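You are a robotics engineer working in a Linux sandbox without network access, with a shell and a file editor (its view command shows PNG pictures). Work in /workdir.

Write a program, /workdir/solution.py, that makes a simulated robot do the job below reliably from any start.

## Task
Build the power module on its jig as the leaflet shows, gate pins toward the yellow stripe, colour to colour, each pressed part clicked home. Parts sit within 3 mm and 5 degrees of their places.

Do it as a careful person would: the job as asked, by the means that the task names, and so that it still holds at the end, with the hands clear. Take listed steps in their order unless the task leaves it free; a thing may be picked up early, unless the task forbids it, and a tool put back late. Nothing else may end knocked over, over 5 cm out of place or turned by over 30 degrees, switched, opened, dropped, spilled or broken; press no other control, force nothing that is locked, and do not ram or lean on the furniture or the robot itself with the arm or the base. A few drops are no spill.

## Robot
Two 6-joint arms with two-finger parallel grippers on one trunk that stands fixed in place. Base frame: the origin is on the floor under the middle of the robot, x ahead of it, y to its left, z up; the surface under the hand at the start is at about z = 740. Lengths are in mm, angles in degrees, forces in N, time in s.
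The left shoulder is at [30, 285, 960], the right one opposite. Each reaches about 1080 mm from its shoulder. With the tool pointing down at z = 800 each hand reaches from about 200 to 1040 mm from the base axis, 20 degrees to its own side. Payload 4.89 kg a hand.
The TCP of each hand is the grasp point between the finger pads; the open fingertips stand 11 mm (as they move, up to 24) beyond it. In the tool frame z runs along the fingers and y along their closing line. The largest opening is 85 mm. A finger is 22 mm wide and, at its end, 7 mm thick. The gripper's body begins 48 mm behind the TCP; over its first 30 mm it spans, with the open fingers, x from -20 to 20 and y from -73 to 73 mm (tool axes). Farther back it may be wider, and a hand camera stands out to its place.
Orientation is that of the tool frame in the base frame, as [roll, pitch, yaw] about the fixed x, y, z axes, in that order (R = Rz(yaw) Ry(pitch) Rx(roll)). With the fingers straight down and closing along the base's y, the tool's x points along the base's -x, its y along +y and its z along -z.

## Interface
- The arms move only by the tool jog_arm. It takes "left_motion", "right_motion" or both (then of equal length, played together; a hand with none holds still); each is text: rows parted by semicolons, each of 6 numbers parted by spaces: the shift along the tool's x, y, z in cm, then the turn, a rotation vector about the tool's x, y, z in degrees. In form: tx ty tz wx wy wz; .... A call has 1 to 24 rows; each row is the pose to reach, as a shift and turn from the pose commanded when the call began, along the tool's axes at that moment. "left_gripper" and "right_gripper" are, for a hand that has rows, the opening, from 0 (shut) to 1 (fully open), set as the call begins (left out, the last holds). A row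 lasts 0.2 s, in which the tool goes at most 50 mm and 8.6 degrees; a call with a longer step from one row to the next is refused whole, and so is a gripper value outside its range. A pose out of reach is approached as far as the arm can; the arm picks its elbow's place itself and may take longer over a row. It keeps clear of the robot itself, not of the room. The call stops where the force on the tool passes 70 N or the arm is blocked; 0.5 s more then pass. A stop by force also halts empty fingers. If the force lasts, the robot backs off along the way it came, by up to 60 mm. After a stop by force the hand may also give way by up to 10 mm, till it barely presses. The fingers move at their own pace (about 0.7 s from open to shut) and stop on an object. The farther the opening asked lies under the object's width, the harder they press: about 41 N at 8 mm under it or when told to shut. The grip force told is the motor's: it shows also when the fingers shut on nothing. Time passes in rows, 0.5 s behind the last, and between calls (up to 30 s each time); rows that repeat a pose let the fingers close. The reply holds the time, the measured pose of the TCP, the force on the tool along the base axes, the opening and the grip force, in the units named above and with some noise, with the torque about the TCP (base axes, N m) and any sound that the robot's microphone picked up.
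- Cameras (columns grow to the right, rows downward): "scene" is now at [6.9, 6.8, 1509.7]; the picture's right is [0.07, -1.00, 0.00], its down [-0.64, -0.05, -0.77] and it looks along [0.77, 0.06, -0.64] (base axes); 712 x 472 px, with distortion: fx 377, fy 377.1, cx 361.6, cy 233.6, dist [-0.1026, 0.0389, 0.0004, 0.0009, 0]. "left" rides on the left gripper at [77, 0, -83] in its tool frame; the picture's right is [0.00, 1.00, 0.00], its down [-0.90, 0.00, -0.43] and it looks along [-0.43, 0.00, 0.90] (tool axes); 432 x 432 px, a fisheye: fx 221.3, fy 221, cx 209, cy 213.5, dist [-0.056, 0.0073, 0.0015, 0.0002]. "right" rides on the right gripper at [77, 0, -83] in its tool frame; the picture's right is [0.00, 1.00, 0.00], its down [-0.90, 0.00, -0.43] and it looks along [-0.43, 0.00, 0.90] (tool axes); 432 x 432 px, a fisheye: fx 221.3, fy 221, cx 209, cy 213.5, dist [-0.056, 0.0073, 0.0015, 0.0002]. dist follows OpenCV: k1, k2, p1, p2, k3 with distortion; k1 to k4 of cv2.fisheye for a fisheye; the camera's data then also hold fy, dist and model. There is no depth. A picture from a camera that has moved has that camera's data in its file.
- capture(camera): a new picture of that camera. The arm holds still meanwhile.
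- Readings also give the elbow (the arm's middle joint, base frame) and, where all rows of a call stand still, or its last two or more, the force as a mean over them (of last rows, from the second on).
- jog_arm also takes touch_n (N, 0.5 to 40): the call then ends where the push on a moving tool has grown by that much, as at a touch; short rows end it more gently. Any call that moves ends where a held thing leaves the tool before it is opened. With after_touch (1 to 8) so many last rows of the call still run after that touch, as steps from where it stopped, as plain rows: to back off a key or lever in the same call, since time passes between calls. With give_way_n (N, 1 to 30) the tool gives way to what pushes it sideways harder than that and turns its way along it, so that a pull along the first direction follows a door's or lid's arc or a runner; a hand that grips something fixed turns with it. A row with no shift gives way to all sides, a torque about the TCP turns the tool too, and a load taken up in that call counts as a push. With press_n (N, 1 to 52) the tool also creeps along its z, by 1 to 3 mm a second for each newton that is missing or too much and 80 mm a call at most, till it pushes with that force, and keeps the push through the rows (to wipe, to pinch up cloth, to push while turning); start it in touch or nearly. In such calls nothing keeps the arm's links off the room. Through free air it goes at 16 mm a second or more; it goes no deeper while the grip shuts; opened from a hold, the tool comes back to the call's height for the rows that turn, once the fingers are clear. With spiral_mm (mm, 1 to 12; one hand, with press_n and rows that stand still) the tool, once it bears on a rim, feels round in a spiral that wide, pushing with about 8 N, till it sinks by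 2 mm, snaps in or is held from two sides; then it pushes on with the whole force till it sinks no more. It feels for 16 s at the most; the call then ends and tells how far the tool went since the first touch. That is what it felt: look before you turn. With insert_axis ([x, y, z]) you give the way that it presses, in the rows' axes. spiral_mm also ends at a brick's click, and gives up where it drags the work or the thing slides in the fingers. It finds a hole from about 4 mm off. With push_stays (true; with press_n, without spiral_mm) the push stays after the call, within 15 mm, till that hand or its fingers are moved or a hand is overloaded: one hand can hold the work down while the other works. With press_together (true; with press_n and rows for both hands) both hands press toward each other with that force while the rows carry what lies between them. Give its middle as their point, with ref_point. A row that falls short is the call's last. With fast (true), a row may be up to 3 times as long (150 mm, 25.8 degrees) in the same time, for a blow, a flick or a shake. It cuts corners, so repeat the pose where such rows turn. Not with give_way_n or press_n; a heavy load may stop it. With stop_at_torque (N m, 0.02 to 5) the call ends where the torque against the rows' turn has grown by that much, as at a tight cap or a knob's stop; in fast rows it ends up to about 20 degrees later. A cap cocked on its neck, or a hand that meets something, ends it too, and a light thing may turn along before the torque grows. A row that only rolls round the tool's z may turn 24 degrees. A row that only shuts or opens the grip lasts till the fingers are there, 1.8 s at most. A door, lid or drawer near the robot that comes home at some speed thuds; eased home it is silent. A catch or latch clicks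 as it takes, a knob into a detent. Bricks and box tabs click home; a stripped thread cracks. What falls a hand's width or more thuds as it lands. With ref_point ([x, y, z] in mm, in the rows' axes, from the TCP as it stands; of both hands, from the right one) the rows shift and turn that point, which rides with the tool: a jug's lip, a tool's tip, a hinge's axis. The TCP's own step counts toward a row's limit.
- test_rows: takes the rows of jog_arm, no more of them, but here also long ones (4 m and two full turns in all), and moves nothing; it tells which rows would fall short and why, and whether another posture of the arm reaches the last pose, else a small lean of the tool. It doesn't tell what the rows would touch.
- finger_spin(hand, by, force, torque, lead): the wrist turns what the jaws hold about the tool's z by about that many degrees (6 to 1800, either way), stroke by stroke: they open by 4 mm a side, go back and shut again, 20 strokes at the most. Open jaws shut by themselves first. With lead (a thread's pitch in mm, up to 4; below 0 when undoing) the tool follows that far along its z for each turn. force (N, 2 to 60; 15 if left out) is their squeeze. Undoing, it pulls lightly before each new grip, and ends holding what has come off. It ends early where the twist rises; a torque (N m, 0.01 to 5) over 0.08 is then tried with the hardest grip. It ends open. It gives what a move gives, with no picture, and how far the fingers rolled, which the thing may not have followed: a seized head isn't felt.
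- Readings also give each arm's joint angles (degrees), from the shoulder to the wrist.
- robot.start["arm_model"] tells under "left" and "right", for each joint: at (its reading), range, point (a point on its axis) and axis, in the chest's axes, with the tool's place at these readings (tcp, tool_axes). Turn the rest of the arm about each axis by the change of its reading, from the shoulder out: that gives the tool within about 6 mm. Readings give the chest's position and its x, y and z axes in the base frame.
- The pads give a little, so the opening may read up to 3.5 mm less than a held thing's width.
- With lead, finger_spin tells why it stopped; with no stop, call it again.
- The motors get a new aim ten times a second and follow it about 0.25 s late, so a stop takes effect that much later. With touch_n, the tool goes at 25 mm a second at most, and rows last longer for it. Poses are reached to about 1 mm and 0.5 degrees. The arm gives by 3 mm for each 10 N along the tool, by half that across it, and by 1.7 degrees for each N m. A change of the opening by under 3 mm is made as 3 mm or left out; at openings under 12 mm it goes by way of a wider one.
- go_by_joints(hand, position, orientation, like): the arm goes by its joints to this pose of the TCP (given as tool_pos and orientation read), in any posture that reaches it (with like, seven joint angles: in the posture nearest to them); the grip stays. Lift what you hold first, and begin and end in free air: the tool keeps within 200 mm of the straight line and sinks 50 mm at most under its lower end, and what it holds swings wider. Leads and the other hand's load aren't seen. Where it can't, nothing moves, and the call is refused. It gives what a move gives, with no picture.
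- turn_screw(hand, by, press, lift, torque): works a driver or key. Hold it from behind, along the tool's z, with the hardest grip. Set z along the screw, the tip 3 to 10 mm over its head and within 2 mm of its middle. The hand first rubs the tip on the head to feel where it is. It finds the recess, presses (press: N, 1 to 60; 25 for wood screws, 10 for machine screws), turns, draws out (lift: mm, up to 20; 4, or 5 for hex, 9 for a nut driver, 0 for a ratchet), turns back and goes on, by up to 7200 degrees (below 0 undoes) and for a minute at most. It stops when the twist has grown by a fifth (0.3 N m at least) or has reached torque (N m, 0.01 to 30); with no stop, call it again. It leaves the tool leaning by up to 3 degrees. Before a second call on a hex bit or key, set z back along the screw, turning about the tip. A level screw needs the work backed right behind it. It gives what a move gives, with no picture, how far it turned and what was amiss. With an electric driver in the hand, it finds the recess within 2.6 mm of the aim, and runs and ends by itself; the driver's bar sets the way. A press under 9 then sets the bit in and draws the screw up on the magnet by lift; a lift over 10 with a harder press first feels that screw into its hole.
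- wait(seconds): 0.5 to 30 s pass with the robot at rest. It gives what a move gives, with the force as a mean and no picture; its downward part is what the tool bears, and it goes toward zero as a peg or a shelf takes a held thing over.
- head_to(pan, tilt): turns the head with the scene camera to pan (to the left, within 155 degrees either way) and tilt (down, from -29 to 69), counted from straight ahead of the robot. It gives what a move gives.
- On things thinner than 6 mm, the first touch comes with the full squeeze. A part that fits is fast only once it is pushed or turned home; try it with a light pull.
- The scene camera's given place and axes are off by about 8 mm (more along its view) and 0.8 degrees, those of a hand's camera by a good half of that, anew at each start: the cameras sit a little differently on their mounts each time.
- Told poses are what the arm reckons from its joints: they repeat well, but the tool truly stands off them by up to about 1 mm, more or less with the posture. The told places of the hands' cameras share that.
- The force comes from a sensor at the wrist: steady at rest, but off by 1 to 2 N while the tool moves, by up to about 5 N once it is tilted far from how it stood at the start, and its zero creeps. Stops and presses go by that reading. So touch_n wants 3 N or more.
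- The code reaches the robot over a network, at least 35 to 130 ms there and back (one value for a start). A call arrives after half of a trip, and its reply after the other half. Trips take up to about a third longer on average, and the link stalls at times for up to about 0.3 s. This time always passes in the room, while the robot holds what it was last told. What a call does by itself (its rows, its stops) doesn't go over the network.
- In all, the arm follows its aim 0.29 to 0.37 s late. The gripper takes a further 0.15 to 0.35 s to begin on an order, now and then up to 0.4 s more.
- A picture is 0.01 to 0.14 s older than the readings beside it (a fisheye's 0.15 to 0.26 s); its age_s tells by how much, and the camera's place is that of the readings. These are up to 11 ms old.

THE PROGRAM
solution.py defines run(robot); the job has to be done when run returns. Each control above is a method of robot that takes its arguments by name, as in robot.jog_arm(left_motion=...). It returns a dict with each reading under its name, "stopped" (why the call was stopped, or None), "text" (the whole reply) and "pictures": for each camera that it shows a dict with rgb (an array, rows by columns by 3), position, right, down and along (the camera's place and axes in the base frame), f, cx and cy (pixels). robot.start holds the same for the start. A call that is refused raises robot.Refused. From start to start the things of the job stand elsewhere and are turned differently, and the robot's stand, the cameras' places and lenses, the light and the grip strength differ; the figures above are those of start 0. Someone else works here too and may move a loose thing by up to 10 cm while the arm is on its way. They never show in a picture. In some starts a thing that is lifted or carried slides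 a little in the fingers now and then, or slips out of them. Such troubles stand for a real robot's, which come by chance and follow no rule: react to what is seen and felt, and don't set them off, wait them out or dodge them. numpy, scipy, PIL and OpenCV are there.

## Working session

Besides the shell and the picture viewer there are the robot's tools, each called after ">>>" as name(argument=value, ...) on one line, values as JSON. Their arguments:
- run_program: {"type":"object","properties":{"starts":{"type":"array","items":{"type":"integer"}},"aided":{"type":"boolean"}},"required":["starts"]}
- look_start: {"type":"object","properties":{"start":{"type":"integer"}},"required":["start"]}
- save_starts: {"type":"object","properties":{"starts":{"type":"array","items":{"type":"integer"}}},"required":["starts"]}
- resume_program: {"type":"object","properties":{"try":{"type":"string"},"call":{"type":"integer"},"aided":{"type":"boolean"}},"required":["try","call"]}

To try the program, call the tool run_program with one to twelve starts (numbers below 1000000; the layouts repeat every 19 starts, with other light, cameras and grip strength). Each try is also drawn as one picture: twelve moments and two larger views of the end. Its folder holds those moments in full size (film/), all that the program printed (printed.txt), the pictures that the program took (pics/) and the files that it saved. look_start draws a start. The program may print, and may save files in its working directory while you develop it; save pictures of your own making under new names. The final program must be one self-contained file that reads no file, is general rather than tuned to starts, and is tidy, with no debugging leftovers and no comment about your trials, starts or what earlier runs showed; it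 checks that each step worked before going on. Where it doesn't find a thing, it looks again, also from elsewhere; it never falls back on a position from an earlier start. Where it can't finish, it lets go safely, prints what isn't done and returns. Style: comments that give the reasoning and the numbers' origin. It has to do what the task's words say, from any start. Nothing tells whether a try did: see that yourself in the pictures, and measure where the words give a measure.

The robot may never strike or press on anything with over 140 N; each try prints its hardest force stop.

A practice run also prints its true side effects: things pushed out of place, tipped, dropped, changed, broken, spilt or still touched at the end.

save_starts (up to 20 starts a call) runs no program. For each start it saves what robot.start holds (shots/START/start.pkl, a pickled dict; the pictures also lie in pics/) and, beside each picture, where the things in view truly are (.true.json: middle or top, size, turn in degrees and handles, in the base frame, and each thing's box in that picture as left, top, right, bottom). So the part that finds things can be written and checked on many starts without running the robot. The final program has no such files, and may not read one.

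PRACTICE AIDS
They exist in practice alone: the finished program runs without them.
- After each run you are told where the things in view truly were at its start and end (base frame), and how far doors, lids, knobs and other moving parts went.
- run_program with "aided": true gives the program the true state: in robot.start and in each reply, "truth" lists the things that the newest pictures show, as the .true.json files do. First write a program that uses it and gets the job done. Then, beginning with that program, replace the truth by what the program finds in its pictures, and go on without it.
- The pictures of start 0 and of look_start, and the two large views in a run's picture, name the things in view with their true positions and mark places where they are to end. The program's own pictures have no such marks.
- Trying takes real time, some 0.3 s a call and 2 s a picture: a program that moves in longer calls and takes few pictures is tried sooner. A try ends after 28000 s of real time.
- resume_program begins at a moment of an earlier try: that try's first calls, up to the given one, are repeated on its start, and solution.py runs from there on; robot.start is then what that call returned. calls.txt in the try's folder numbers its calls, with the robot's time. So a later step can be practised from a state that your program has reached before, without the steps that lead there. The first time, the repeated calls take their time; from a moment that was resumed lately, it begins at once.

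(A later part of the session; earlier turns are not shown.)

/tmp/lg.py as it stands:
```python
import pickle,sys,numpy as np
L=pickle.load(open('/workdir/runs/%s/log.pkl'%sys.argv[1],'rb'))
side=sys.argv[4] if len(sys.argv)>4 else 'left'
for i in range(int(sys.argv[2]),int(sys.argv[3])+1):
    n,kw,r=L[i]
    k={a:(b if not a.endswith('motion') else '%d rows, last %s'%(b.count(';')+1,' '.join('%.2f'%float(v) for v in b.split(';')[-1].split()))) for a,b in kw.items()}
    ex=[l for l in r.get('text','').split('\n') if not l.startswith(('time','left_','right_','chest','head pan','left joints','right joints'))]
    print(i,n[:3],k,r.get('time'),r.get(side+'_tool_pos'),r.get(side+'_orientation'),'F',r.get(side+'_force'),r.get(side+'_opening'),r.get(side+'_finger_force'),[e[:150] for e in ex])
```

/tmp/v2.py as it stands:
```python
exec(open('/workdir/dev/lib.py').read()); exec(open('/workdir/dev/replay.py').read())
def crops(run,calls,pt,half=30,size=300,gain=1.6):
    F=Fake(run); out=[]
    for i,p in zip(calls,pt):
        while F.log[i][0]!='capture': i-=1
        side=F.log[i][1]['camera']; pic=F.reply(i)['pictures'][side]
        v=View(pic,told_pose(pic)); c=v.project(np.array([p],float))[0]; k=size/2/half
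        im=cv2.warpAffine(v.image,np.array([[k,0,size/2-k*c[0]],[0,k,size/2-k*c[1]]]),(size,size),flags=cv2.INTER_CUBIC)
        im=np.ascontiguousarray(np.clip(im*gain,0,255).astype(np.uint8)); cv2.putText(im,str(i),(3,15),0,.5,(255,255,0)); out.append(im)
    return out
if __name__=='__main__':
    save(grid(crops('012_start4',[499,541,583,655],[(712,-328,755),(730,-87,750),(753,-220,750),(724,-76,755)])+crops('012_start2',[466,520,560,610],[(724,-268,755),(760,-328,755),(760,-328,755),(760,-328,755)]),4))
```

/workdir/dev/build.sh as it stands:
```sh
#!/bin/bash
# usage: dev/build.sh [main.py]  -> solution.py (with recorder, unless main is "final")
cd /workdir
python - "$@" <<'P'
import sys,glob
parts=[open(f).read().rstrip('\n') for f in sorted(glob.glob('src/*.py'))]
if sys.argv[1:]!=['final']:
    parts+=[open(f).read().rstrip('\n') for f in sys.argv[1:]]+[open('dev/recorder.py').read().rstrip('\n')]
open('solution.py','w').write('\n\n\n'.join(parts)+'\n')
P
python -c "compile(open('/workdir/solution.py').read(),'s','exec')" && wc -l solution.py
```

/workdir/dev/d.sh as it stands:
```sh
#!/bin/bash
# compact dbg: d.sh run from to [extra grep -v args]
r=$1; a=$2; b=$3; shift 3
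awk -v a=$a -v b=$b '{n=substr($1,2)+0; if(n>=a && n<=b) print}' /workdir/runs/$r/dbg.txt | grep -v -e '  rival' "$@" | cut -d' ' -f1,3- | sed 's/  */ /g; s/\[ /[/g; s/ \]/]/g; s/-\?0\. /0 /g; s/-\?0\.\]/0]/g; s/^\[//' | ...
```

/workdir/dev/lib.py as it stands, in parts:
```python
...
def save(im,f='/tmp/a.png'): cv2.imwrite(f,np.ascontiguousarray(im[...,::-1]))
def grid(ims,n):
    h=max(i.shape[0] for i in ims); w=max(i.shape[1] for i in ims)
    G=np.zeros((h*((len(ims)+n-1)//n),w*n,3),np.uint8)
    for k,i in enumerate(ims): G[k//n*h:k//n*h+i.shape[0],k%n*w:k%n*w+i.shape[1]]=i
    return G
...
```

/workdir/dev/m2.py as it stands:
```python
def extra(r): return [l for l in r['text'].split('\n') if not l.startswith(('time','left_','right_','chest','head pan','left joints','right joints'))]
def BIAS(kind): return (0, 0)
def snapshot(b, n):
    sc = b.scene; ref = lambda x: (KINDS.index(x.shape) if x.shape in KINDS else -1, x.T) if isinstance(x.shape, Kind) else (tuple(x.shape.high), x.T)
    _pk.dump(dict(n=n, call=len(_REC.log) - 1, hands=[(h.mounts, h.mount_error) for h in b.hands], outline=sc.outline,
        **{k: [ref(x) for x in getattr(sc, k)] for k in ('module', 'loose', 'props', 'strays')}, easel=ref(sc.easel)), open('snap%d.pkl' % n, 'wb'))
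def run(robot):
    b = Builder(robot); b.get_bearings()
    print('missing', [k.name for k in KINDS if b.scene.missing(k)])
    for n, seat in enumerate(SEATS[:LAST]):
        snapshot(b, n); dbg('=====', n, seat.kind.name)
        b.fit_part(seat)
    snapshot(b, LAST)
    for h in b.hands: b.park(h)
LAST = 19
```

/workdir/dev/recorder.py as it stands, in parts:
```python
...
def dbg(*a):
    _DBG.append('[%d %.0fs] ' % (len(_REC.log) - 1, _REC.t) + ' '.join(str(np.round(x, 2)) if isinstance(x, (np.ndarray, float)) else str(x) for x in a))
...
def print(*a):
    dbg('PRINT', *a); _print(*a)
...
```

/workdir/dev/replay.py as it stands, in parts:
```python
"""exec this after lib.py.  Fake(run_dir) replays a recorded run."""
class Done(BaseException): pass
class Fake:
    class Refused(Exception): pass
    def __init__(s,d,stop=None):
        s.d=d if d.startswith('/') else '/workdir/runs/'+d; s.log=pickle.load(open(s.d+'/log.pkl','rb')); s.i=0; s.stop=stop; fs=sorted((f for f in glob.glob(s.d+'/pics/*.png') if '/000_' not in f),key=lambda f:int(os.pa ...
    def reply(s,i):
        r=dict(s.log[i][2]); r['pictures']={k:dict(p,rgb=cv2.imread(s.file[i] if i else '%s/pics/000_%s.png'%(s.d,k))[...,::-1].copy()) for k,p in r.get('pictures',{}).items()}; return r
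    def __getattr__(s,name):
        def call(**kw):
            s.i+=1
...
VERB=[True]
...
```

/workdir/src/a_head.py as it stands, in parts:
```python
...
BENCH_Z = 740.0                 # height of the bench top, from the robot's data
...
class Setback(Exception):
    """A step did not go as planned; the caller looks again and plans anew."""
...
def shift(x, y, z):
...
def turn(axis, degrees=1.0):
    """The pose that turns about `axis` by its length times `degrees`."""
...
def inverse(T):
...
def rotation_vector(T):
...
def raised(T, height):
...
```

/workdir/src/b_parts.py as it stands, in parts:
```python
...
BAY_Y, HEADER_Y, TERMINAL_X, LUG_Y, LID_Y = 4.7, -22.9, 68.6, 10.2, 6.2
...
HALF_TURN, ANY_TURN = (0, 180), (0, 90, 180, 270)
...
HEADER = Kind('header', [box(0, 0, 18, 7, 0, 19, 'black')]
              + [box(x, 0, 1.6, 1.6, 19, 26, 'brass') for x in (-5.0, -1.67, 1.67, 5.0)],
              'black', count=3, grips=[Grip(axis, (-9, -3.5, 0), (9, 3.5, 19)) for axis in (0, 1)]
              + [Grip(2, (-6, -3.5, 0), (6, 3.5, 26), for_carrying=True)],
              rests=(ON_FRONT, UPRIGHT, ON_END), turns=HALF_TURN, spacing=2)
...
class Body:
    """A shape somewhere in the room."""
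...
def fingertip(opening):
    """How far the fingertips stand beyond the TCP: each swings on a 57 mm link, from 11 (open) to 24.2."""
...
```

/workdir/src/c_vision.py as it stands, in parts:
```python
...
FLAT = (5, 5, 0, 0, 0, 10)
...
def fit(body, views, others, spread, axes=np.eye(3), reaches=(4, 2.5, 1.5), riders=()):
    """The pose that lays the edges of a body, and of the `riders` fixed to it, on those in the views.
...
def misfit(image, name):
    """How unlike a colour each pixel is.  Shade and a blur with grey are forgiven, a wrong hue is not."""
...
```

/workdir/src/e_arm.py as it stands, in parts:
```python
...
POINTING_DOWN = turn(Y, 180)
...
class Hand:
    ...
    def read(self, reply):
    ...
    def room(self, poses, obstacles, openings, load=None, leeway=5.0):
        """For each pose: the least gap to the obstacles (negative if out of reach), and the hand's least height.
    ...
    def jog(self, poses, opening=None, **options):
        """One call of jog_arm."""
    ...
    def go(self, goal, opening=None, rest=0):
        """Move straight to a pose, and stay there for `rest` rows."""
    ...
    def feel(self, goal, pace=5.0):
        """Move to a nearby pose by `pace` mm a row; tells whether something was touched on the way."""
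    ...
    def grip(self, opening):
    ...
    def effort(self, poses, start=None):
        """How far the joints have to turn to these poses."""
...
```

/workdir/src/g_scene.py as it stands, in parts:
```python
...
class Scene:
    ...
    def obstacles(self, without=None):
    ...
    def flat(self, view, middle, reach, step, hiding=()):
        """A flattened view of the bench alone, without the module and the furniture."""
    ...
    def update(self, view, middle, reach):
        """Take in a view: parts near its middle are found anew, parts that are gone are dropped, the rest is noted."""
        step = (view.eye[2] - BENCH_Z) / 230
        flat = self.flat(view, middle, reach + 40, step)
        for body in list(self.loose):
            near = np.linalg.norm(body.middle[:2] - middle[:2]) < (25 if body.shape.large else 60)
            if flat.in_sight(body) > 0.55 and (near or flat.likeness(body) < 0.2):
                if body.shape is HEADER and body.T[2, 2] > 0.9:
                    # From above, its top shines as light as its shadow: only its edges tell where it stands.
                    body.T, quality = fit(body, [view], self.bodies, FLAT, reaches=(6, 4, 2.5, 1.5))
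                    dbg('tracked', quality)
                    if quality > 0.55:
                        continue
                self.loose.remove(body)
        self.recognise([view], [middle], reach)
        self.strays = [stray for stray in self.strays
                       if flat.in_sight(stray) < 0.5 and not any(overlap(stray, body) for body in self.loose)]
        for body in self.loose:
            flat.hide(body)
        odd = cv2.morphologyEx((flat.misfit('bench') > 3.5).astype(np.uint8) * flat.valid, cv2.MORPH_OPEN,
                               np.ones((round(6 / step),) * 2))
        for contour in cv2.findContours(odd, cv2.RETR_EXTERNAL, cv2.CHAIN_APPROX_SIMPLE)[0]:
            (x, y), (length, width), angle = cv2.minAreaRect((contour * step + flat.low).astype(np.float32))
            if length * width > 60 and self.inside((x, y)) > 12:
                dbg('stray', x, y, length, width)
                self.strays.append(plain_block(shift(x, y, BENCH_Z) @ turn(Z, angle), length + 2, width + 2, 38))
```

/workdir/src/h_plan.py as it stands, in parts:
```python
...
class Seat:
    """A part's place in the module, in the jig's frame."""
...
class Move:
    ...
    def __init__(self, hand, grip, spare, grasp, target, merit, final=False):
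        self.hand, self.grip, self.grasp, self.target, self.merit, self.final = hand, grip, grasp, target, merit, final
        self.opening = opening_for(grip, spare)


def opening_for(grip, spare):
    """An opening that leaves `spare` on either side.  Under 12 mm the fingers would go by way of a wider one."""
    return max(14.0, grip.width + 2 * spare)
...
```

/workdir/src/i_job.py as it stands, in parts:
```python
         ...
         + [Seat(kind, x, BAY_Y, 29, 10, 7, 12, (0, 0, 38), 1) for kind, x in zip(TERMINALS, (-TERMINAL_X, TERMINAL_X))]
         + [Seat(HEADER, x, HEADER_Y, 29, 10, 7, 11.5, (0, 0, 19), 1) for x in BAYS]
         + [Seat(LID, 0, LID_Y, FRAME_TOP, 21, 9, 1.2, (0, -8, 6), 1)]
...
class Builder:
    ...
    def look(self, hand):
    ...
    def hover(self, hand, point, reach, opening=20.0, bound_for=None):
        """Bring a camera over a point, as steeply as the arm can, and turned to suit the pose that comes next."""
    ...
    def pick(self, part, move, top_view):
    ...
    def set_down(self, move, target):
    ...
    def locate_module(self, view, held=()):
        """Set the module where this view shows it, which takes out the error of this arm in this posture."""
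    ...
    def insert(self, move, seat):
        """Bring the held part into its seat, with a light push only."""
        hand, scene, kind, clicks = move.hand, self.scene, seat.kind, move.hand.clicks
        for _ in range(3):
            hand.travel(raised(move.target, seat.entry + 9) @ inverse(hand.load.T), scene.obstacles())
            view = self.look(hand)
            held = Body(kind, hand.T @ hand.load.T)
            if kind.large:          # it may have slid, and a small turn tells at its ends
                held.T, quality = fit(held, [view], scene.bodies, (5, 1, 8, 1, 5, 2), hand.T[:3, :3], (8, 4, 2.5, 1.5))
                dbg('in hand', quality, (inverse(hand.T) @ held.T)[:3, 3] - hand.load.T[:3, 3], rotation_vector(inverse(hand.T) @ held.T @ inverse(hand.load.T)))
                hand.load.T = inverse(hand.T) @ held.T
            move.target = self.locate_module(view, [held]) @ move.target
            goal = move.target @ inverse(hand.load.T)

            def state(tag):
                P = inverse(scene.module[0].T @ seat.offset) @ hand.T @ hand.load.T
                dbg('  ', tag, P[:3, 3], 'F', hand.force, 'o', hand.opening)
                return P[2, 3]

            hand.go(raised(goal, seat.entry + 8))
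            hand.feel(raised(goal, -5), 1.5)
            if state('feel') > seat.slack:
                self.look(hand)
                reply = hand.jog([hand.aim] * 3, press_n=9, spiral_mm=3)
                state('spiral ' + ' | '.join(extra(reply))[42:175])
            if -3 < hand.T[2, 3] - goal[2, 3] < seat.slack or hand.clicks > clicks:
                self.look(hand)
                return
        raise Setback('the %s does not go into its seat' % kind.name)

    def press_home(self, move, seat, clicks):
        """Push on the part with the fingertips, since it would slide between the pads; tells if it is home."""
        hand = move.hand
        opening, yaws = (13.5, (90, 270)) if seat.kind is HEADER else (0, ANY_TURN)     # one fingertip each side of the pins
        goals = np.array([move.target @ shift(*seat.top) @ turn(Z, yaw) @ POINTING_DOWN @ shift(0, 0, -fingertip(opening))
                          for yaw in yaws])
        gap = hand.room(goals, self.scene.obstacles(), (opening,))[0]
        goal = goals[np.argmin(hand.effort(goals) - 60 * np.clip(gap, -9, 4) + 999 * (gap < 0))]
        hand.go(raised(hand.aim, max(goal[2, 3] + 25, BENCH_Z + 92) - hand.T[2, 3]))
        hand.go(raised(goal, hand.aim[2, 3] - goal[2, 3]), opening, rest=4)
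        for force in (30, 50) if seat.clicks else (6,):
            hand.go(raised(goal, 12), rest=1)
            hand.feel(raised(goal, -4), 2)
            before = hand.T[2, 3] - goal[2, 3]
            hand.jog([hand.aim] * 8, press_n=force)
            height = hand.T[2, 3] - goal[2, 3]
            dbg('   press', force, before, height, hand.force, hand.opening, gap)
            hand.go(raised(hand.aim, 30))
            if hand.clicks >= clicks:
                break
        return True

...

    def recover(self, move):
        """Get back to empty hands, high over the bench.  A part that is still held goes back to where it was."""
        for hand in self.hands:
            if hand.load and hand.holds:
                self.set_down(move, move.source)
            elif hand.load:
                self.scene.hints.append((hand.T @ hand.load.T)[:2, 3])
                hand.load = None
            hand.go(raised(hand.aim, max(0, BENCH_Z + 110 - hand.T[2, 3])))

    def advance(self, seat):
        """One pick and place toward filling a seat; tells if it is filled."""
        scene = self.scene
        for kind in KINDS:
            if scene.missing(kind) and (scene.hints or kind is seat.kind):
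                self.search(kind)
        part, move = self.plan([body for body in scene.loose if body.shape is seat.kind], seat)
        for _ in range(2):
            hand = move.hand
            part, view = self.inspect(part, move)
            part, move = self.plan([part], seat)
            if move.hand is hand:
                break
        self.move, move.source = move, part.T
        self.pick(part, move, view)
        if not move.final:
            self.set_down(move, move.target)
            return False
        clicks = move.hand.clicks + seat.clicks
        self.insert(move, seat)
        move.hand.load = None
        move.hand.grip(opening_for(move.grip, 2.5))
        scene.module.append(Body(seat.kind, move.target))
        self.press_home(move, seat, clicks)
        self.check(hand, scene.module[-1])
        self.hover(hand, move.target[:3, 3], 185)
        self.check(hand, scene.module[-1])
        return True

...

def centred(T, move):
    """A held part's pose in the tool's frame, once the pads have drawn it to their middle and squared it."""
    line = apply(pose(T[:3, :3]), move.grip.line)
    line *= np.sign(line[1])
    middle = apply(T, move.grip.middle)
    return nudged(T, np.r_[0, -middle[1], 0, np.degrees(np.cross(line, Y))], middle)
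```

```bash
cd /workdir; dev/d.sh 014_start2 395 470 | cut -c1-200; python /tmp/lg.py 014_start2 428 446 right | cut -c1-360
```

```text
401 heard snap
401 press 30 1.62 0.02 [-5.52 -2.51 24.09] 0.0 [0 0 0 0]
403 module 0.93 [0.41 -0.34 0] -0.03
403 check 0.7 [-0.59 -0.04 0] 4.25 free 0.71 [1.29 -0.61 -0.54] [-1.29 -3.34 0.84]
405 module 0.94 [-0.26 0.14 0] 0.08
405 check 0.95 [-0.8 -0.18 0] 0.34 free 0.93 [-2.07 -0.35 -0.6] [-0.42 1.98 0.44]
405 ===== 11 header
405 plan header stops 1 right w 18.0 lean 52.5 37.5 to [724. -268. 740] merit 0.89 20
407 plan header stops 1 right w 18.0 lean 52.5 37.5 to [724. -268. 740] merit 0.89 20
410 hover fit True 0.48 1.34 [713.08 -309.55 743.5]
412 at grasp False [-0.3 0.64 -0.04] [0.36 -0.3 -0.27]
418 set down True 0.25 [1.1 -0.9 2.]
419 plan header stops 0 right w 7.0 lean 0.0 0.0 to [797.67 42.12 769.] merit 1.78 2
422 tracked 0.77
422 plan header stops 0 right w 7.0 lean 0.0 0.0 to [797.67 42.12 769.] merit 1.78 2
424 hover fit True 0.8 1.53 [724.47 -268.06 753.]
426 at grasp False [-0.27 0.02 0.25] [0.1 -0.1 0.15]
430 module 0.91 [0 0.48 0] -0.17
432 feel [-0.27 0.3 1.4] F [-0.5 0.1 2.3] o 6.8
438 heard snap
439 press 30 0.5 -1.0 [-7.49 -4.43 23.8] 15.6 [0 0]
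440 PRINT the right arm stopped on its way: stopped in row 1 (right hand): the held thing left the tool; the commanded pose is now the measured one
442 PRINT no way was found to take the header
444 PRINT no way was found to take the header
446 PRINT no way was found to take the header
448 PRINT no way was found to take the header
450 PRINT no way was found to take the header
452 PRINT no way was found to take the header
454 PRINT no way was found to take the header
456 PRINT no way was found to take the header
458 PRINT no way was found to take the header
460 PRINT no way was found to take the header
462 PRINT CRASH Traceback (most recent call last):
462 cpu 346.22
428 jog {'right_motion': '2 rows, last -0.02 -0.00 -4.65 0.04 -0.04 -0.27'} 733.3 [724.5, -267.8, 822.0] [-179.9, 0.1, -150.1] F [0.1, -0.2, 0.3] 7.3 42.7 []
429 jog {'right_motion': '10 rows, last -21.80 23.26 -0.14 -0.20 -0.05 -60.10'} 736.1 [797.3, 42.7, 822.7] [-179.9, -0.2, -90.1] F [0.2, -0.1, 0.4] 6.8 42.1 []
430 cap {'camera': 'right'} None None None F None None None ['taken']
431 jog {'right_motion': '1 rows, last -0.05 -0.03 0.08 -0.03 -0.10 0.14'} 737.2 [797.9, 42.5, 821.7] [-179.9, -0.2, -90.1] F [-0.2, -0.2, 0.5] 6.8 42.3 []
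432 jog {'touch_n': 3.5, 'right_motion': '17 rows, last -0.01 0.00 2.28 -0.03 -0.10 0.02'} 740.6 [798.1, 43.1, 805.8] [180.0, 0.3, -90.1] F [-0.5, 0.1, 2.3] 6.8 42.8 ["stopped in row 14 (right hand): the force on the tool changed by as much as was asked; the commanded pose now lies on the row's line, as far along as "]
433 cap {'camera': 'right'} None None None F None None None ['taken']
434 jog {'right_motion': '1 rows, last 0.00 0.00 0.00 0.00 0.00 0.00', 'right_gripper': 0.16470588235294117} 742.0 [798.0, 43.1, 805.9] [180.0, 0.3, -90.1] F [-0.2, 0.0, 1.1] 14.1 0.0 []
435 jog {'right_motion': '1 rows, last -0.02 0.00 -3.13 -0.00 0.00 -0.00'} 742.9 [798.1, 43.1, 836.5] [-179.9, 0.3, -90.1] F [-0.1, -0.3, 0.3] 14.1 0.1 []
436 jog {'right_motion': '16 rows, last 0.04 0.03 -0.00 -0.26 0.21 -89.93', 'right_gripper': 0.1588235294117647} 746.7 [798.0, 42.4, 836.7] [179.9, 0.3, -0.1] F [0.2, 0.6, 0.5] 14.1 0.1 []
437 jog {'right_motion': '2 rows, last -0.00 -0.01 1.27 0.03 0.10 0.02'} 747.8 [797.9, 42.3, 823.8] [179.9, -0.1, -0.1] F [0.0, -0.4, 1.3] 14.1 0.2 []
438 jog {'touch_n': 3.5, 'right_motion': '9 rows, last -0.00 -0.01 1.59 0.03 -0.03 0.02'} 750.0 [797.6, 42.3, 812.7] [179.9, -0.1, -0.1] F [-1.1, -2.3, 2.3] 11.2 7.2 ['heard: snap', "stopped in row 9 (right hand): the force on the tool changed by as much as was asked; the commanded pose now lies on the row's line, as far along as t"]
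439 jog {'press_n': 30, 'right_motion': '8 rows, last 0.00 0.00 0.00 0.00 0.00 0.00'} 752.3 [798.1, 42.2, 811.2] [-179.4, -0.4, 0.1] F [-10.2, -5.2, 31.0] 15.6 20.9 []
440 jog {'right_motion': '1 rows, last 0.02 -0.03 -3.00 0.00 -0.00 0.00'} 753.3 [798.3, 43.1, 824.7] [179.7, -0.2, 0.0] F [-0.3, -0.2, 0.1] 22.4 0.2 ['stopped in row 1 (right hand): the held thing left the tool; the commanded pose is now the measured one']
441 jog {'left_motion': '1 rows, last 0.00 0.00 0.00 0.00 0.00 0.00'} 754.1 [798.3, 43.2, 824.7] [179.7, -0.2, 0.0] F [-0.3, -0.3, 0.2] 13.6 0.0 []
442 jog {'right_motion': '1 rows, last 0.01 0.01 -2.53 -0.00 0.00 -0.00'} 755.0 [798.5, 43.2, 850.1] [179.8, -0.3, 0.0] F [0.0, 0.5, 0.1] 13.6 0.1 []
443 jog {'left_motion': '1 rows, last 0.00 0.00 0.00 0.00 -0.00 -0.00'} 783.2 [798.3, 43.2, 850.0] [179.7, -0.2, 0.0] F [-0.2, 0.4, 0.4] 13.6 0.1 []
444 jog {'right_motion': '1 rows, last 0.00 0.00 0.00 -0.00 0.00 -0.00'} 784.0 [798.4, 43.2, 850.0] [179.7, -0.2, 0.0] F [0.0, 0.3, 0.6] 13.6 0.1 []
445 jog {'left_motion': '1 rows, last 0.00 0.00 0.00 0.00 -0.00 0.00'} 812.5 [798.3, 43.2, 850.0] [179.7, -0.2, 0.0] F [0.1, 0.4, 0.5] 13.6 0.1 []
446 jog {'right_motion': '1 rows, last 0.00 0.00 0.00 -0.00 0.00 0.00'} 813.4 [798.3, 43.2, 850.0] [179.7, -0.2, 0.0] F [-0.1, 0.5, 0.4] 13.6 0.0 []
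```

```bash
cd /workdir && grep -n 'PRINT\|=====\|press\|check' runs/014_start4/dbg.txt | cut -d: -f2- | sed 's/  */ /g' | cut -c1-170 | head -70
```

```text
[56 100s] PRINT missing []
[56 100s] ===== 0 baseplate
[78 168s] press 6 -0.08 -0.18 [-2.1 0.91 5.53] 0.0 [0. 0. 0. 0.]
[80 169s] check 1.0 [0.04 0.26 0. ] 0.08 free 1.0 [ 0.21 0.28 -0.85] [-4.05 0.24 -0.03]
[82 171s] check 0.89 [0.27 0.02 0. ] -0.02 free 1.0 [-0.41 0.2 -1.74] [-0.15 0.15 0.05]
[82 171s] ===== 1 frame
[102 206s] press 6 -0.08 -0.18 [-1.25 0.54 5.51] 0.0 [0. 0. 0. 0.]
[104 207s] check 0.94 [-0.02 0.12 0. ] 0.07 free 0.96 [-0.03 0.38 -0.73] [0.55 0.43 0.17]
[106 209s] check 0.93 [-0.08 0.08 0. ] -0.01 free 0.97 [ 0.01 0.32 -0.93] [ 0.97 -0.14 -0.02]
[106 209s] ===== 2 bushing
[143 271s] press 30 1.22 0.12 [-6.79 3.35 24.1 ] 0.0 [0. 0. 0. 0.]
[145 272s] check 0.92 [0.34 0.44 0. ] 2.1 free 0.88 [ 0.36 -5.54 -4.55] [-30.2 -0.62 0.96]
[147 274s] check 0.81 [0.21 0.32 0. ] 0.03 free 0.91 [ 0.71 -0.61 7.93] [-2.03 -2.1 2.02]
[147 274s] ===== 3 bushing
[150 284s] PRINT no way was found to take the bushing
[205 391s] press 30 1.32 0.22 [-6.67 -2.86 24.17] 0.0 [0. 0. 0. 0.]
[207 392s] check 0.63 [0.01 0.26 0. ] 16.86 free 0.64 [ 1.07 -7.45 1.5 ] [-24.6 -2.2 2.24]
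[209 394s] check 0.83 [ 0.27 -0.22 0. ] -0.01 free 0.74 [0.22 1.47 7.89] [ 4.58 -0.57 3.69]
[209 394s] ===== 4 bushing
[212 404s] PRINT no way was found to take the bushing
[216 410s] PRINT no way was found to take the bushing
[220 418s] PRINT no way was found to take the bushing
[275 520s] press 30 1.12 0.02 [-5.98 2.74 23.82] 0.0 [0. 0. 0. 0.]
[277 520s] check 0.91 [0.21 0.12 0. ] 0.5 free 0.97 [0.1 3.21 2.36] [11.82 0.39 1.86]
[279 522s] check 0.83 [0.33 0.15 0. ] -0.23 free 0.91 [ 1.06 -0.3 5.9 ] [-0.69 -2.9 -0.23]
[279 522s] ===== 5 bushing
[330 618s] press 30 1.42 0.12 [-5.1 -2.4 23.85] 0.0 [0. 0. 0. 0.]
[332 619s] check 0.61 [-0.16 0.64 0. ] 14.24 free 0.8 [ 0.37 -4.65 -2.37] [-14. -1.21 0.53]
[334 620s] check 0.83 [ 0.06 -0.28 0. ] 0.02 free 0.73 [-0.29 1.64 8.39] [ 5.07 0.74 -3.19]
[334 620s] ===== 6 substrate
[355 656s] press 6 -0.18 -0.48 [-0.87 0.31 5.43] 0.0 [0. 0. 0. 0.]
[357 657s] check 0.5 [-0.1 0.26 0. ] 0.53 free 0.5 [ 2.82 -0.75 -4.38] [-1.51 -7.9 0.75]
[359 659s] check 0.5 [2.67 0.39 0. ] -0.11 free 0.0 [0. 0. 0.] [0. 0. 0.]
[359 659s] ===== 7 substrate
[380 696s] press 6 0.02 -0.28 [-0.83 -0.36 5.44] 0.0 [0. 0. 0. 0.]
[382 697s] check 0.39 [0.34 0.2 0. ] -0.74 free 0.44 [ 4.88 1.27 -1.51] [ 1.43 -9.36 0.95]
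[384 699s] check 0.59 [2.03 0.2 0. ] -1.04 free 0.0 [ 0. 0. -0.] [0. 0. 0.]
[384 699s] ===== 8 substrate
[404 732s] press 6 0.02 -0.18 [-0.78 -0.99 5.41] 0.0 [0. 0. 0. 0.]
[406 732s] check 0.31 [-1.74 0.19 0. ] -1.66 free 0.36 [-2.1 0.68 -1.74] [ 0.78 2.41 -1.58]
[408 735s] check 0.44 [0.06 0.25 0. ] -3.71 free 0.73 [ -1.62 2.25 -36.66] [-1.57 0.57 -0.1 ]
[408 735s] ===== 9 red terminal
[431 771s] press 30 1.52 -0.18 [-3.66 -2.63 23.55] 0.0 [0. 0. 0. 0.]
[433 772s] check 0.52 [-0.18 0.12 0. ] -9.32 free 0.54 [-2.09 -0.89 -4.76] [-1.71 2.74 -0.09]
[435 774s] check 0.98 [ 0.64 -0.31 0. ] 0.22 free 0.9 [ 1.05 -0.43 -2.42] [-0.38 -1.03 -0.17]
[435 774s] ===== 10 blue terminal
[459 813s] press 30 1.42 -0.48 [-4.05 -1.91 23.92] 0.0 [0. 0. 0. 0.]
[461 814s] check 0.86 [-1.42 -0.24 0. ] 1.95 free 0.81 [ 8.57 -1.93 -5.96] [ -2.63 -14.19 -0.02]
[463 816s] check 0.88 [-0.6 -0.35 0. ] -1.07 free 0.98 [-1.91 -0.6 -0.17] [-0.57 2.39 -0.59]
[463 816s] ===== 11 header
[502 882s] press 30 0.1 -0.3 [-5.57 -3.26 24.1 ] 11.2 [0. 0.]
[504 883s] PRINT the module does not look as it should
[506 885s] PRINT no way was found to take the header
[508 916s] PRINT no way was found to take the header
[510 948s] PRINT no way was found to take the header
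[512 978s] PRINT no way was found to take the header
[514 1008s] PRINT no way was found to take the header
[516 1040s] PRINT no way was found to take the header
[518 1071s] PRINT no way was found to take the header
[520 1102s] PRINT no way was found to take the header
[522 1133s] PRINT no way was found to take the header
[524 1163s] PRINT no way was found to take the header
[526 1194s] PRINT CRASH Traceback (most recent call last):
```

```bash
cd /workdir && python /tmp/lg.py 014_start4 492 506 right | cut -c1-300;  python /tmp/lg.py 014_start4 492 506 left | cut -c1-300 | head -16; python /tmp/lg.py 013_start2 436 444 right | cut -c1-300; grep -a -i 'hardest\|force stop' runs/014_start*/printed.txt; ls runs/014_start4 runs/014_start4/film
```

```text
492 jog {'right_motion': '1 rows, last 0.03 0.01 0.09 0.07 -0.00 0.03'} 865.1 [796.0, -8.3, 822.7] [179.8, 0.1, -89.9] F [0.6, 0.1, 0.5] 7.2 30.8 []
493 jog {'touch_n': 3.5, 'right_motion': '17 rows, last 0.01 -0.03 2.30 0.07 -0.00 0.03'} 867.4 [796.5, -8.3, 814.1] [179.8, 0.1, -89.9] F [0.5, -1.1, 1.2] 7.2 30.6 ["stopped in row 9 (right hand): the force on the tool changed by as much as was asked; the commanded pose now lies on the row's line, 
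494 cap {'camera': 'right'} None None None F None None None ['taken']
495 jog {'press_n': 9, 'spiral_mm': 3, 'right_motion': '3 rows, last 0.00 0.00 0.00 0.00 0.00 0.00'} 870.0 [796.5, -8.1, 805.0] [-179.7, 0.0, -89.9] F [0.0, 0.1, 1.4] 7.2 30.5 ['the right tool went since the first touch: [-0.1, 0.1, -8.8]', 'heard: snap', 'stopped in row 3 (right hand): it sank and 
496 cap {'camera': 'right'} None None None F None None None ['taken']
497 jog {'right_motion': '1 rows, last 0.00 0.00 0.00 0.00 0.00 0.00', 'right_gripper': 0.16470588235294117} 871.4 [796.4, -8.1, 805.0] [-179.7, 0.0, -89.9] F [-0.1, 0.1, 0.9] 14.0 0.1 []
498 jog {'right_motion': '1 rows, last 0.00 -0.02 -3.22 0.00 -0.00 -0.00'} 872.2 [796.4, -8.4, 837.3] [-179.6, 0.0, -89.9] F [-0.1, -0.1, 0.1] 14.0 0.1 []
499 jog {'right_motion': '16 rows, last 0.03 -0.03 0.00 -0.26 -0.26 -89.91', 'right_gripper': 0.1588235294117647} 876.1 [796.9, -8.1, 837.2] [-179.7, 0.1, -0.2] F [-0.1, -0.1, 0.6] 14.0 0.0 []
500 jog {'right_motion': '2 rows, last -0.01 0.02 1.30 -0.10 0.03 -0.07'} 877.2 [796.8, -9.2, 823.8] [-179.7, 0.1, -0.2] F [0.1, 0.1, 0.5] 14.0 0.1 []
501 jog {'touch_n': 3.5, 'right_motion': '9 rows, last -0.00 -0.02 1.59 -0.10 0.03 -0.07'} 879.4 [797.2, -8.6, 812.3] [179.8, 0.2, 0.3] F [0.1, -0.5, 1.6] 14.0 0.0 ["stopped in row 8 (right hand): the force on the tool changed by as much as was asked; the commanded pose now lies on the row's line, a
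502 jog {'press_n': 30, 'right_motion': '8 rows, last 0.00 0.00 0.00 0.00 0.00 0.00'} 881.7 [797.6, -8.0, 811.9] [179.8, -0.4, 0.4] F [-6.6, -3.5, 29.6] 11.2 8.5 []
503 jog {'right_motion': '1 rows, last 0.02 0.01 -3.00 0.00 0.00 0.00'} 882.6 [797.3, -9.5, 823.6] [179.9, -0.1, 0.3] F [1.4, -1.0, -1.7] 11.2 8.4 []
504 cap {'camera': 'right'} None None None F None None None ['taken']
505 jog {'left_motion': '1 rows, last 0.00 0.00 0.00 0.00 0.00 -0.00'} 883.8 [797.5, -9.6, 824.2] [179.9, -0.1, 0.3] F [1.0, -1.6, -1.5] 11.2 8.0 []
506 jog {'right_motion': '1 rows, last 0.00 0.00 -2.65 -0.00 0.00 -0.00'} 884.6 [796.8, -8.1, 851.0] [180.0, -0.1, 0.3] F [0.7, -0.3, -1.4] 11.6 8.3 []
492 jog {'right_motion': '1 rows, last 0.03 0.01 0.09 0.07 -0.00 0.03'} 865.1 [520.7, 620.5, 961.1] [-180.0, -0.3, -180.0] F [0.1, 0.2, -0.5] 20.0 0.0 []
493 jog {'touch_n': 3.5, 'right_motion': '17 rows, last 0.01 -0.03 2.30 0.07 -0.00 0.03'} 867.4 [520.7, 620.5, 961.1] [-180.0, -0.3, -180.0] F [0.5, 0.2, -0.4] 20.0 0.1 ["stopped in row 9 (right hand): the force on the tool changed by as much as was asked; the commanded pose now lies on the row's li
494 cap {'camera': 'right'} None None None F None None None ['taken']
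495 jog {'press_n': 9, 'spiral_mm': 3, 'right_motion': '3 rows, last 0.00 0.00 0.00 0.00 0.00 0.00'} 870.0 [520.6, 620.5, 961.1] [-180.0, -0.3, -180.0] F [0.8, 0.4, 0.2] 20.0 0.1 ['the right tool went since the first touch: [-0.1, 0.1, -8.8]', 'heard: snap', 'stopped in row 3 (right hand): it sank a
496 cap {'camera': 'right'} None None None F None None None ['taken']
497 jog {'right_motion': '1 rows, last 0.00 0.00 0.00 0.00 0.00 0.00', 'right_gripper': 0.16470588235294117} 871.4 [520.7, 620.5, 961.1] [-180.0, -0.3, -180.0] F [0.8, 0.5, -0.1] 20.0 0.0 []
498 jog {'right_motion': '1 rows, last 0.00 -0.02 -3.22 0.00 -0.00 -0.00'} 872.2 [520.7, 620.5, 961.1] [-180.0, -0.3, -180.0] F [0.7, 0.1, 0.2] 20.0 0.1 []
499 jog {'right_motion': '16 rows, last 0.03 -0.03 0.00 -0.26 -0.26 -89.91', 'right_gripper': 0.1588235294117647} 876.1 [520.7, 620.5, 961.1] [-180.0, -0.3, -180.0] F [1.0, 0.5, 0.0] 20.0 0.0 []
500 jog {'right_motion': '2 rows, last -0.01 0.02 1.30 -0.10 0.03 -0.07'} 877.2 [520.7, 620.5, 961.1] [-180.0, -0.3, -180.0] F [0.4, 0.4, 0.6] 20.0 0.0 []
501 jog {'touch_n': 3.5, 'right_motion': '9 rows, last -0.00 -0.02 1.59 -0.10 0.03 -0.07'} 879.4 [520.7, 620.5, 961.1] [-180.0, -0.3, -180.0] F [0.7, 0.2, 0.6] 20.0 0.0 ["stopped in row 8 (right hand): the force on the tool changed by as much as was asked; the commanded pose now lies on the row's li
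502 jog {'press_n': 30, 'right_motion': '8 rows, last 0.00 0.00 0.00 0.00 0.00 0.00'} 881.7 [520.1, 620.5, 961.7] [-180.0, -0.3, -180.0] F [0.6, 0.5, 0.2] 20.0 0.1 []
503 jog {'right_motion': '1 rows, last 0.02 0.01 -3.00 0.00 0.00 0.00'} 882.6 [521.3, 620.6, 961.0] [-180.0, -0.3, -180.0] F [0.4, -0.3, -0.1] 20.0 0.0 []
504 cap {'camera': 'right'} None None None F None None None ['taken']
505 jog {'left_motion': '1 rows, last 0.00 0.00 0.00 0.00 0.00 -0.00'} 883.8 [521.1, 620.5, 961.1] [-180.0, -0.3, -180.0] F [0.2, -0.3, -0.1] 20.0 0.0 []
506 jog {'right_motion': '1 rows, last 0.00 0.00 -2.65 -0.00 0.00 -0.00'} 884.6 [521.2, 620.5, 961.1] [-180.0, -0.3, -180.0] F [-0.2, -0.2, -0.2] 20.0 0.0 []
436 cap {'camera': 'right'} None None None F None None None ['taken']
437 jog {'right_motion': '1 rows, last 0.00 0.00 0.00 0.00 0.00 0.00', 'right_gripper': 0.16470588235294117} 776.6 [797.9, 42.0, 804.6] [179.8, -0.6, -90.1] F [-0.1, -0.1, 1.1] 14.1 0.0 []
438 jog {'right_motion': '1 rows, last 0.03 0.01 -3.25 -0.00 0.00 0.00'} 777.4 [797.9, 42.0, 836.2] [179.8, -0.6, -90.1] F [0.3, 0.4, 0.2] 14.1 0.1 []
439 jog {'right_motion': '5 rows, last -0.09 -0.01 0.87 -0.00 -0.00 0.04', 'right_gripper': 0.052941176470588235} 779.0 [798.0, 43.0, 828.1] [179.8, -0.6, -90.1] F [0.1, -0.1, 1.1] 4.0 0.0 []
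440 jog {'touch_n': 3.5, 'right_motion': '12 rows, last -0.02 -0.01 2.00 0.00 0.00 0.00'} 782.0 [797.8, 43.3, 812.3] [179.8, -0.4, -90.1] F [-2.0, -0.6, 1.6] 1.1 35.4 ["stopped in row 12 (right hand): the force on the tool changed by as much as was asked; the commanded pose now lies on the row's lin
441 jog {'press_n': 30, 'right_motion': '8 rows, last 0.00 0.00 0.00 0.00 0.00 0.00'} 784.3 [797.9, 43.3, 812.2] [-179.8, -0.5, -90.1] F [-8.2, -4.4, 29.1] 1.1 35.8 []
442 jog {'right_motion': '1 rows, last 0.03 -0.01 -3.00 0.00 -0.00 0.00'} 785.1 [798.7, 42.9, 824.5] [179.8, -0.5, -90.1] F [0.0, 0.1, -1.5] 1.1 35.5 []
443 jog {'right_motion': '1 rows, last 0.01 0.00 -0.95 0.00 0.00 -0.00'} 786.0 [798.2, 42.8, 835.3] [179.8, -0.4, -90.0] F [-0.3, -0.1, -1.6] 1.1 35.4 []
444 jog {'right_motion': '4 rows, last -7.26 2.59 -1.25 0.26 -0.44 -15.07', 'right_gripper': 0.23529411764705882} 787.4 [772.7, 116.0, 847.5] [-179.9, 0.0, -75.1] F [-0.2, -0.1, 1.0] 20.0 0.1 []
runs/014_start4:
calls.txt
dbg.txt
film
film.png
log.pkl
pics
printed.txt
snap0.pkl
snap1.pkl
snap10.pkl
snap11.pkl
snap2.pkl
snap3.pkl
snap4.pkl
snap5.pkl
snap6.pkl
snap7.pkl
snap8.pkl
snap9.pkl
solution.py

runs/014_start4/film:
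00_0s.png
01_39s.png
02_85s.png
03_141s.png
04_200s.png
05_279s.png
06_389s.png
07_541s.png
08_743s.png
09_871s.png
10_1070s.png
11_1194s.png
```

```bash
cd /workdir && dev/d.sh 014_start4 147 235 -e 'hover fit' -e 'at grasp'
```

```text
147 module 0.9 [0.25 0.44 0] 0.03
147 check 0.81 [0.21 0.32 0] 0.03 free 0.91 [0.71 -0.61 7.93] [-2.03 -2.1 2.02]
147 ===== 3 bushing
147 plan bushing stops 2 right w 18.0 lean 0.0 0.0 to [712. -193. 746.9] merit 3.74 168
150 stray 760.83 -150.9 10.67 7.82
150 PRINT no way was found to take the bushing
152 plan bushing stops 2 left w 13.8 lean 0.0 0.0 to [704.5 -8.21 746.9] merit 4.8 168
155 plan bushing stops 2 left w 13.8 lean 7.5 7.5 to [704.5 -8.21 746.9] merit 4.72 168
165 set down True -0.2 [0.2 0.2 0.5]
166 plan bushing stops 1 right w 13.8 lean 45.0 45.0 to [700 -16. 740] merit 3.02 24
170 plan bushing stops 1 right w 13.8 lean 45.0 45.0 to [700 -16. 740] merit 3.02 24
182 set down True -0.06 [2.4 -0.1 1.1]
183 plan bushing stops 0 right w 13.8 lean 0.0 0.0 to [805.12 -138.09 763.] merit 2.14 2
187 plan bushing stops 0 right w 13.8 lean 0.0 0.0 to [805.12 -138.09 763.] merit 2.14 2
196 module 0.85 [-0.9 0.77 0] -0.06
198 feel [-0.22 0.08 1.7] F [-0.2 -0.3 1.5] o 14.0
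205 heard snap
205 press 30 1.32 0.22 [-6.67 -2.86 24.17] 0.0 [0 0 0 0]
207 module 0.93 [0.15 -0.1 0] -0.15
207 check 0.63 [0.01 0.26 0] 16.86 free 0.64 [1.07 -7.45 1.5] [-24.6 -2.2 2.24]
209 module 0.92 [-0.27 -0.02 0] 0.12
209 check 0.83 [0.27 -0.22 0] -0.01 free 0.74 [0.22 1.47 7.89] [4.58 -0.57 3.69]
209 ===== 4 bushing
209 plan bushing stops 2 left w 13.8 lean 7.5 7.5 to [748. 137. 746.9] merit 4.71 167
212 stray 881.96 0.84 13.47 9.22
212 PRINT no way was found to take the bushing
214 plan bushing stops 2 left w 18.0 lean 0.0 0.0 to [707.79 -11.5 746.9] merit 3.59 168
216 stray 759.06 -93.64 15.59 8.5
216 stray 759.77 -151.04 9.92 7.09
216 PRINT no way was found to take the bushing
218 plan bushing stops 2 left w 13.8 lean 7.5 7.5 to [748. 137. 746.9] merit 4.58 167
220 stray 880.95 -0.63 7.75 7.75
220 PRINT no way was found to take the bushing
222 plan bushing stops 2 left w 18.0 lean 0.0 0.0 to [707.79 -11.5 746.9] merit 3.58 168
224 stray 758.3 -94.79 17.61 8.45
224 plan bushing stops 2 left w 18.0 lean 0.0 0.0 to [707.79 -11.5 746.9] merit 2.85 168
234 set down True 0.0 [0.5 -0.1 0.6]
235 plan bushing stops 1 left w 13.8 lean 45.0 45.0 to [700 -16. 740] merit 3.01 25
```

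```bash
cd /workdir && cat > /tmp/v3.py <<'E'
exec(open('/tmp/v2.py').read().split("if __name__")[0])
save(grid(crops('014_start4',[150,212,216,220],[(760,-145,740),(884,3,740),(759,-94,740),(884,3,740)],half=55,size=400)+crops('014_start4',[357,359,406,408],[(825,-8,770),(825,-8,770),(825,-92,770),(825,-92,770)],half=70,size=400),4))
E
python /tmp/v3.py
```

```text
(no output)
```

View /tmp/a.png

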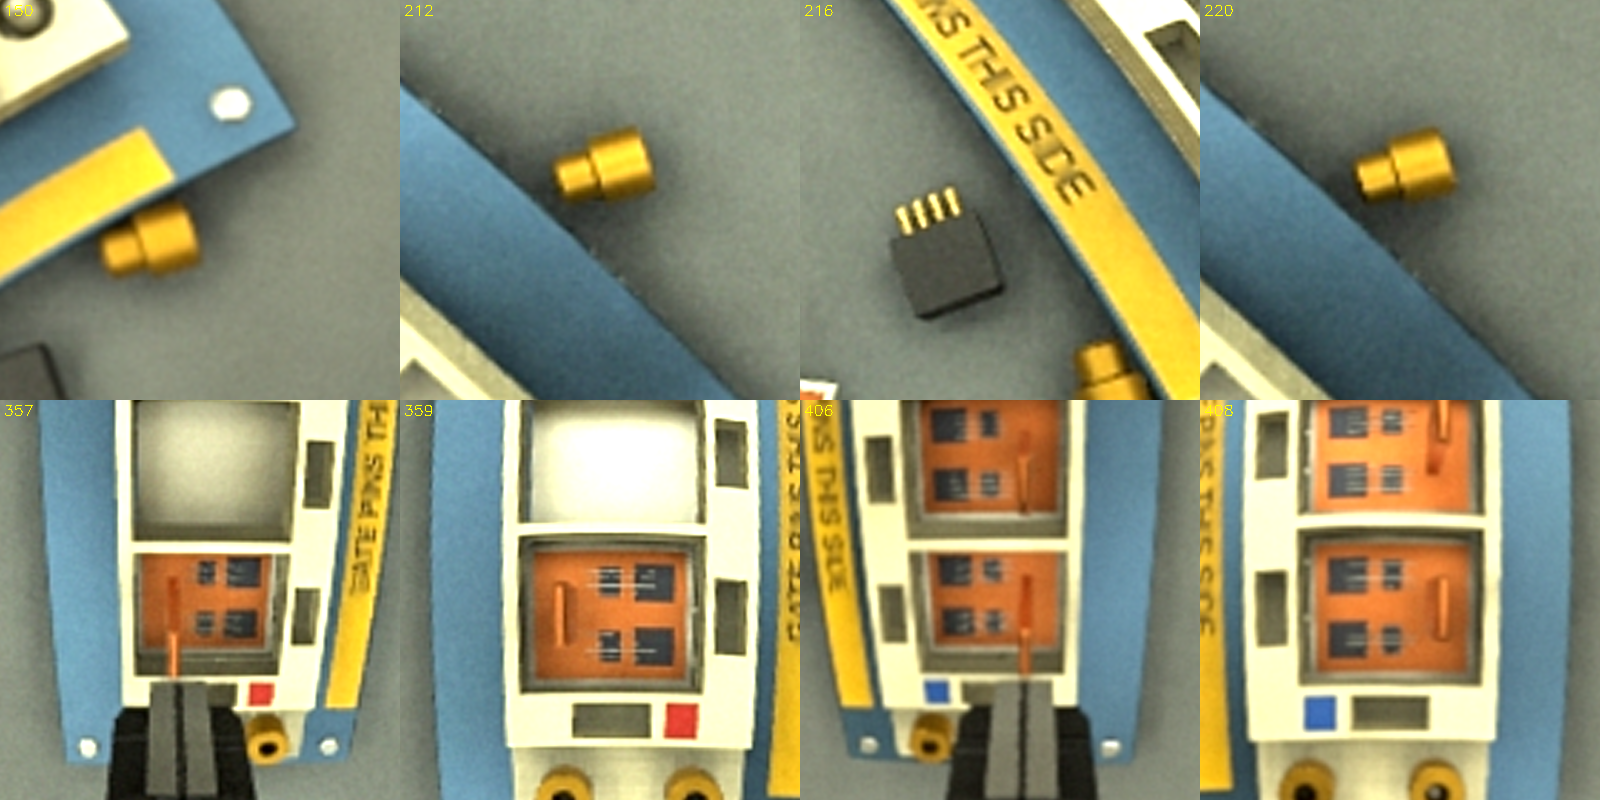

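```bash
cd /workdir && python - <<'E'
p='src/g_scene.py'; s=open(p).read()
old=s[s.index("        odd = cv2.morphologyEx((flat.misfit('bench') > 3.5)"):s.index("        for contour in cv2.findContours(odd")]
s=s.replace(old,'''        beside = cv2.erode(flat.valid, np.ones((round(20 / step),) * 2)) == 0       # where known things cast shadows
        odd = (flat.misfit('bench') > 3.5) & (flat.valid > 0) & ~(beside & (flat.misfit('black') < 3))
        odd = cv2.morphologyEx(odd.astype(np.uint8), cv2.MORPH_OPEN, np.ones((round(6 / step),) * 2))
''')
open(p,'w').write(s)

p='src/i_job.py'; s=open(p).read()
s=s.replace("Seat(HEADER, x, HEADER_Y, 29, 10, 7, 11.5, (0, 0, 19), 1)","Seat(HEADER, x, HEADER_Y, 29, 10, 5.5, 11.5, (0, 12.5, 19), 1)")
a=s.index("    def press_home(self"); b=s.index("    def recover(self")
s=s[:a]+'''    def press_home(self, move, seat):
        """Push on the part with shut fingertips, since it would slide between the pads; tells if it is home."""
        hand = move.hand
        yaws = (90, 270) if seat.kind is HEADER else ANY_TURN       # the fingers' flat side passes beside its pins
        goals = np.array([move.target @ shift(*seat.top) @ turn(Z, yaw) @ POINTING_DOWN @ shift(0, 0, -fingertip(0))
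                          for yaw in yaws])
        gap = hand.room(goals, self.scene.obstacles(without=move.placed), (0,))[0]
        goal = goals[np.argmin(hand.effort(goals) - 60 * np.clip(gap, 0, 4) + 999 * (gap < 0))]
        hand.go(raised(hand.aim, max(0, BENCH_Z + 100 - hand.T[2, 3])))
        hand.go(raised(goal, hand.aim[2, 3] - goal[2, 3]), 0, rest=3)
        for force, aside in ((30, 0), (50, 0.8), (50, -0.8)) if seat.clicks else ((6, 0), (15, 0)):
            spot_ = shift(*aside * move.target[:3, 1]) @ goal
            hand.go(raised(spot_, 12), rest=1)
            touched = hand.feel(raised(spot_, -4), 2)
            before = hand.T[2, 3] - goal[2, 3]
            if touched and before < seat.slack:
                hand.jog([hand.aim] * 8, press_n=force)
            height = hand.T[2, 3] - goal[2, 3]
            dbg('   press', force, touched, before, height, hand.force, hand.opening, gap, 'clicks', hand.clicks - move.clicks)
            hand.go(raised(hand.aim, 30))
            if touched and abs(height) < 1.8 and hand.clicks >= move.clicks + seat.clicks:
                return True
        return False

    def check(self, hand, part):
        self.hover(hand, part.middle, 185)
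        view = self.look(hand)
        self.locate_module(view)
        T, quality = fit(part, [view], self.scene.bodies, FLAT)
        dbg('check', quality, (inverse(part.T) @ T)[:3, 3], rotation_vector(inverse(part.T) @ T)[2])

'''+s[b:]
a=s.index("        self.move, move.source = move, part.T"); b=s.index("def centred(")
s=s[:a]+'''        self.move, move.source, move.clicks = move, part.T, move.hand.clicks
        self.pick(part, move, view)
        if not move.final:
            return self.set_down(move, move.target)
        self.insert(move, seat)
        move.placed, move.hand.load = Body(seat.kind, move.target), None
        scene.module.append(move.placed)
        move.hand.grip(opening_for(move.grip, 2.5))

    def fit_part(self, seat):
        self.move = None
        for _ in range(12):
            try:
                if not (self.move and self.move.placed):
                    self.advance(seat)
                if self.move.placed:
                    home = self.press_home(self.move, seat)
                    dbg('HOME', home)
                    self.check(self.move.hand, self.move.placed)
                    return
            except Setback as setback:
                print(setback)
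                self.recover(self.move)
        raise Setback('gave up')


'''+s[b:]
s=s.replace('''"""One pick and place toward filling a seat; tells if it is filled."""''','''"""One pick and place toward filling a seat."""''')
s=s.replace("hand, scene, kind, clicks = move.hand, self.scene, seat.kind, move.hand.clicks","hand, scene, kind = move.hand, self.scene, seat.kind").replace("or hand.clicks > clicks:","or hand.clicks > move.clicks:")
open(p,'w').write(s)
p='src/h_plan.py'; s=open(p).read()
s=s.replace('''        self.opening = opening_for(grip, spare)
''','''        self.opening = opening_for(grip, spare)
        self.source = None          # where the part was taken from
        self.clicks = 0             # how many the hand had heard by then
        self.placed = None          # the part, once it has been let go in its seat
''')
open(p,'w').write(s)
E
dev/build.sh dev/m2.py
```

```text
1669 solution.py
```

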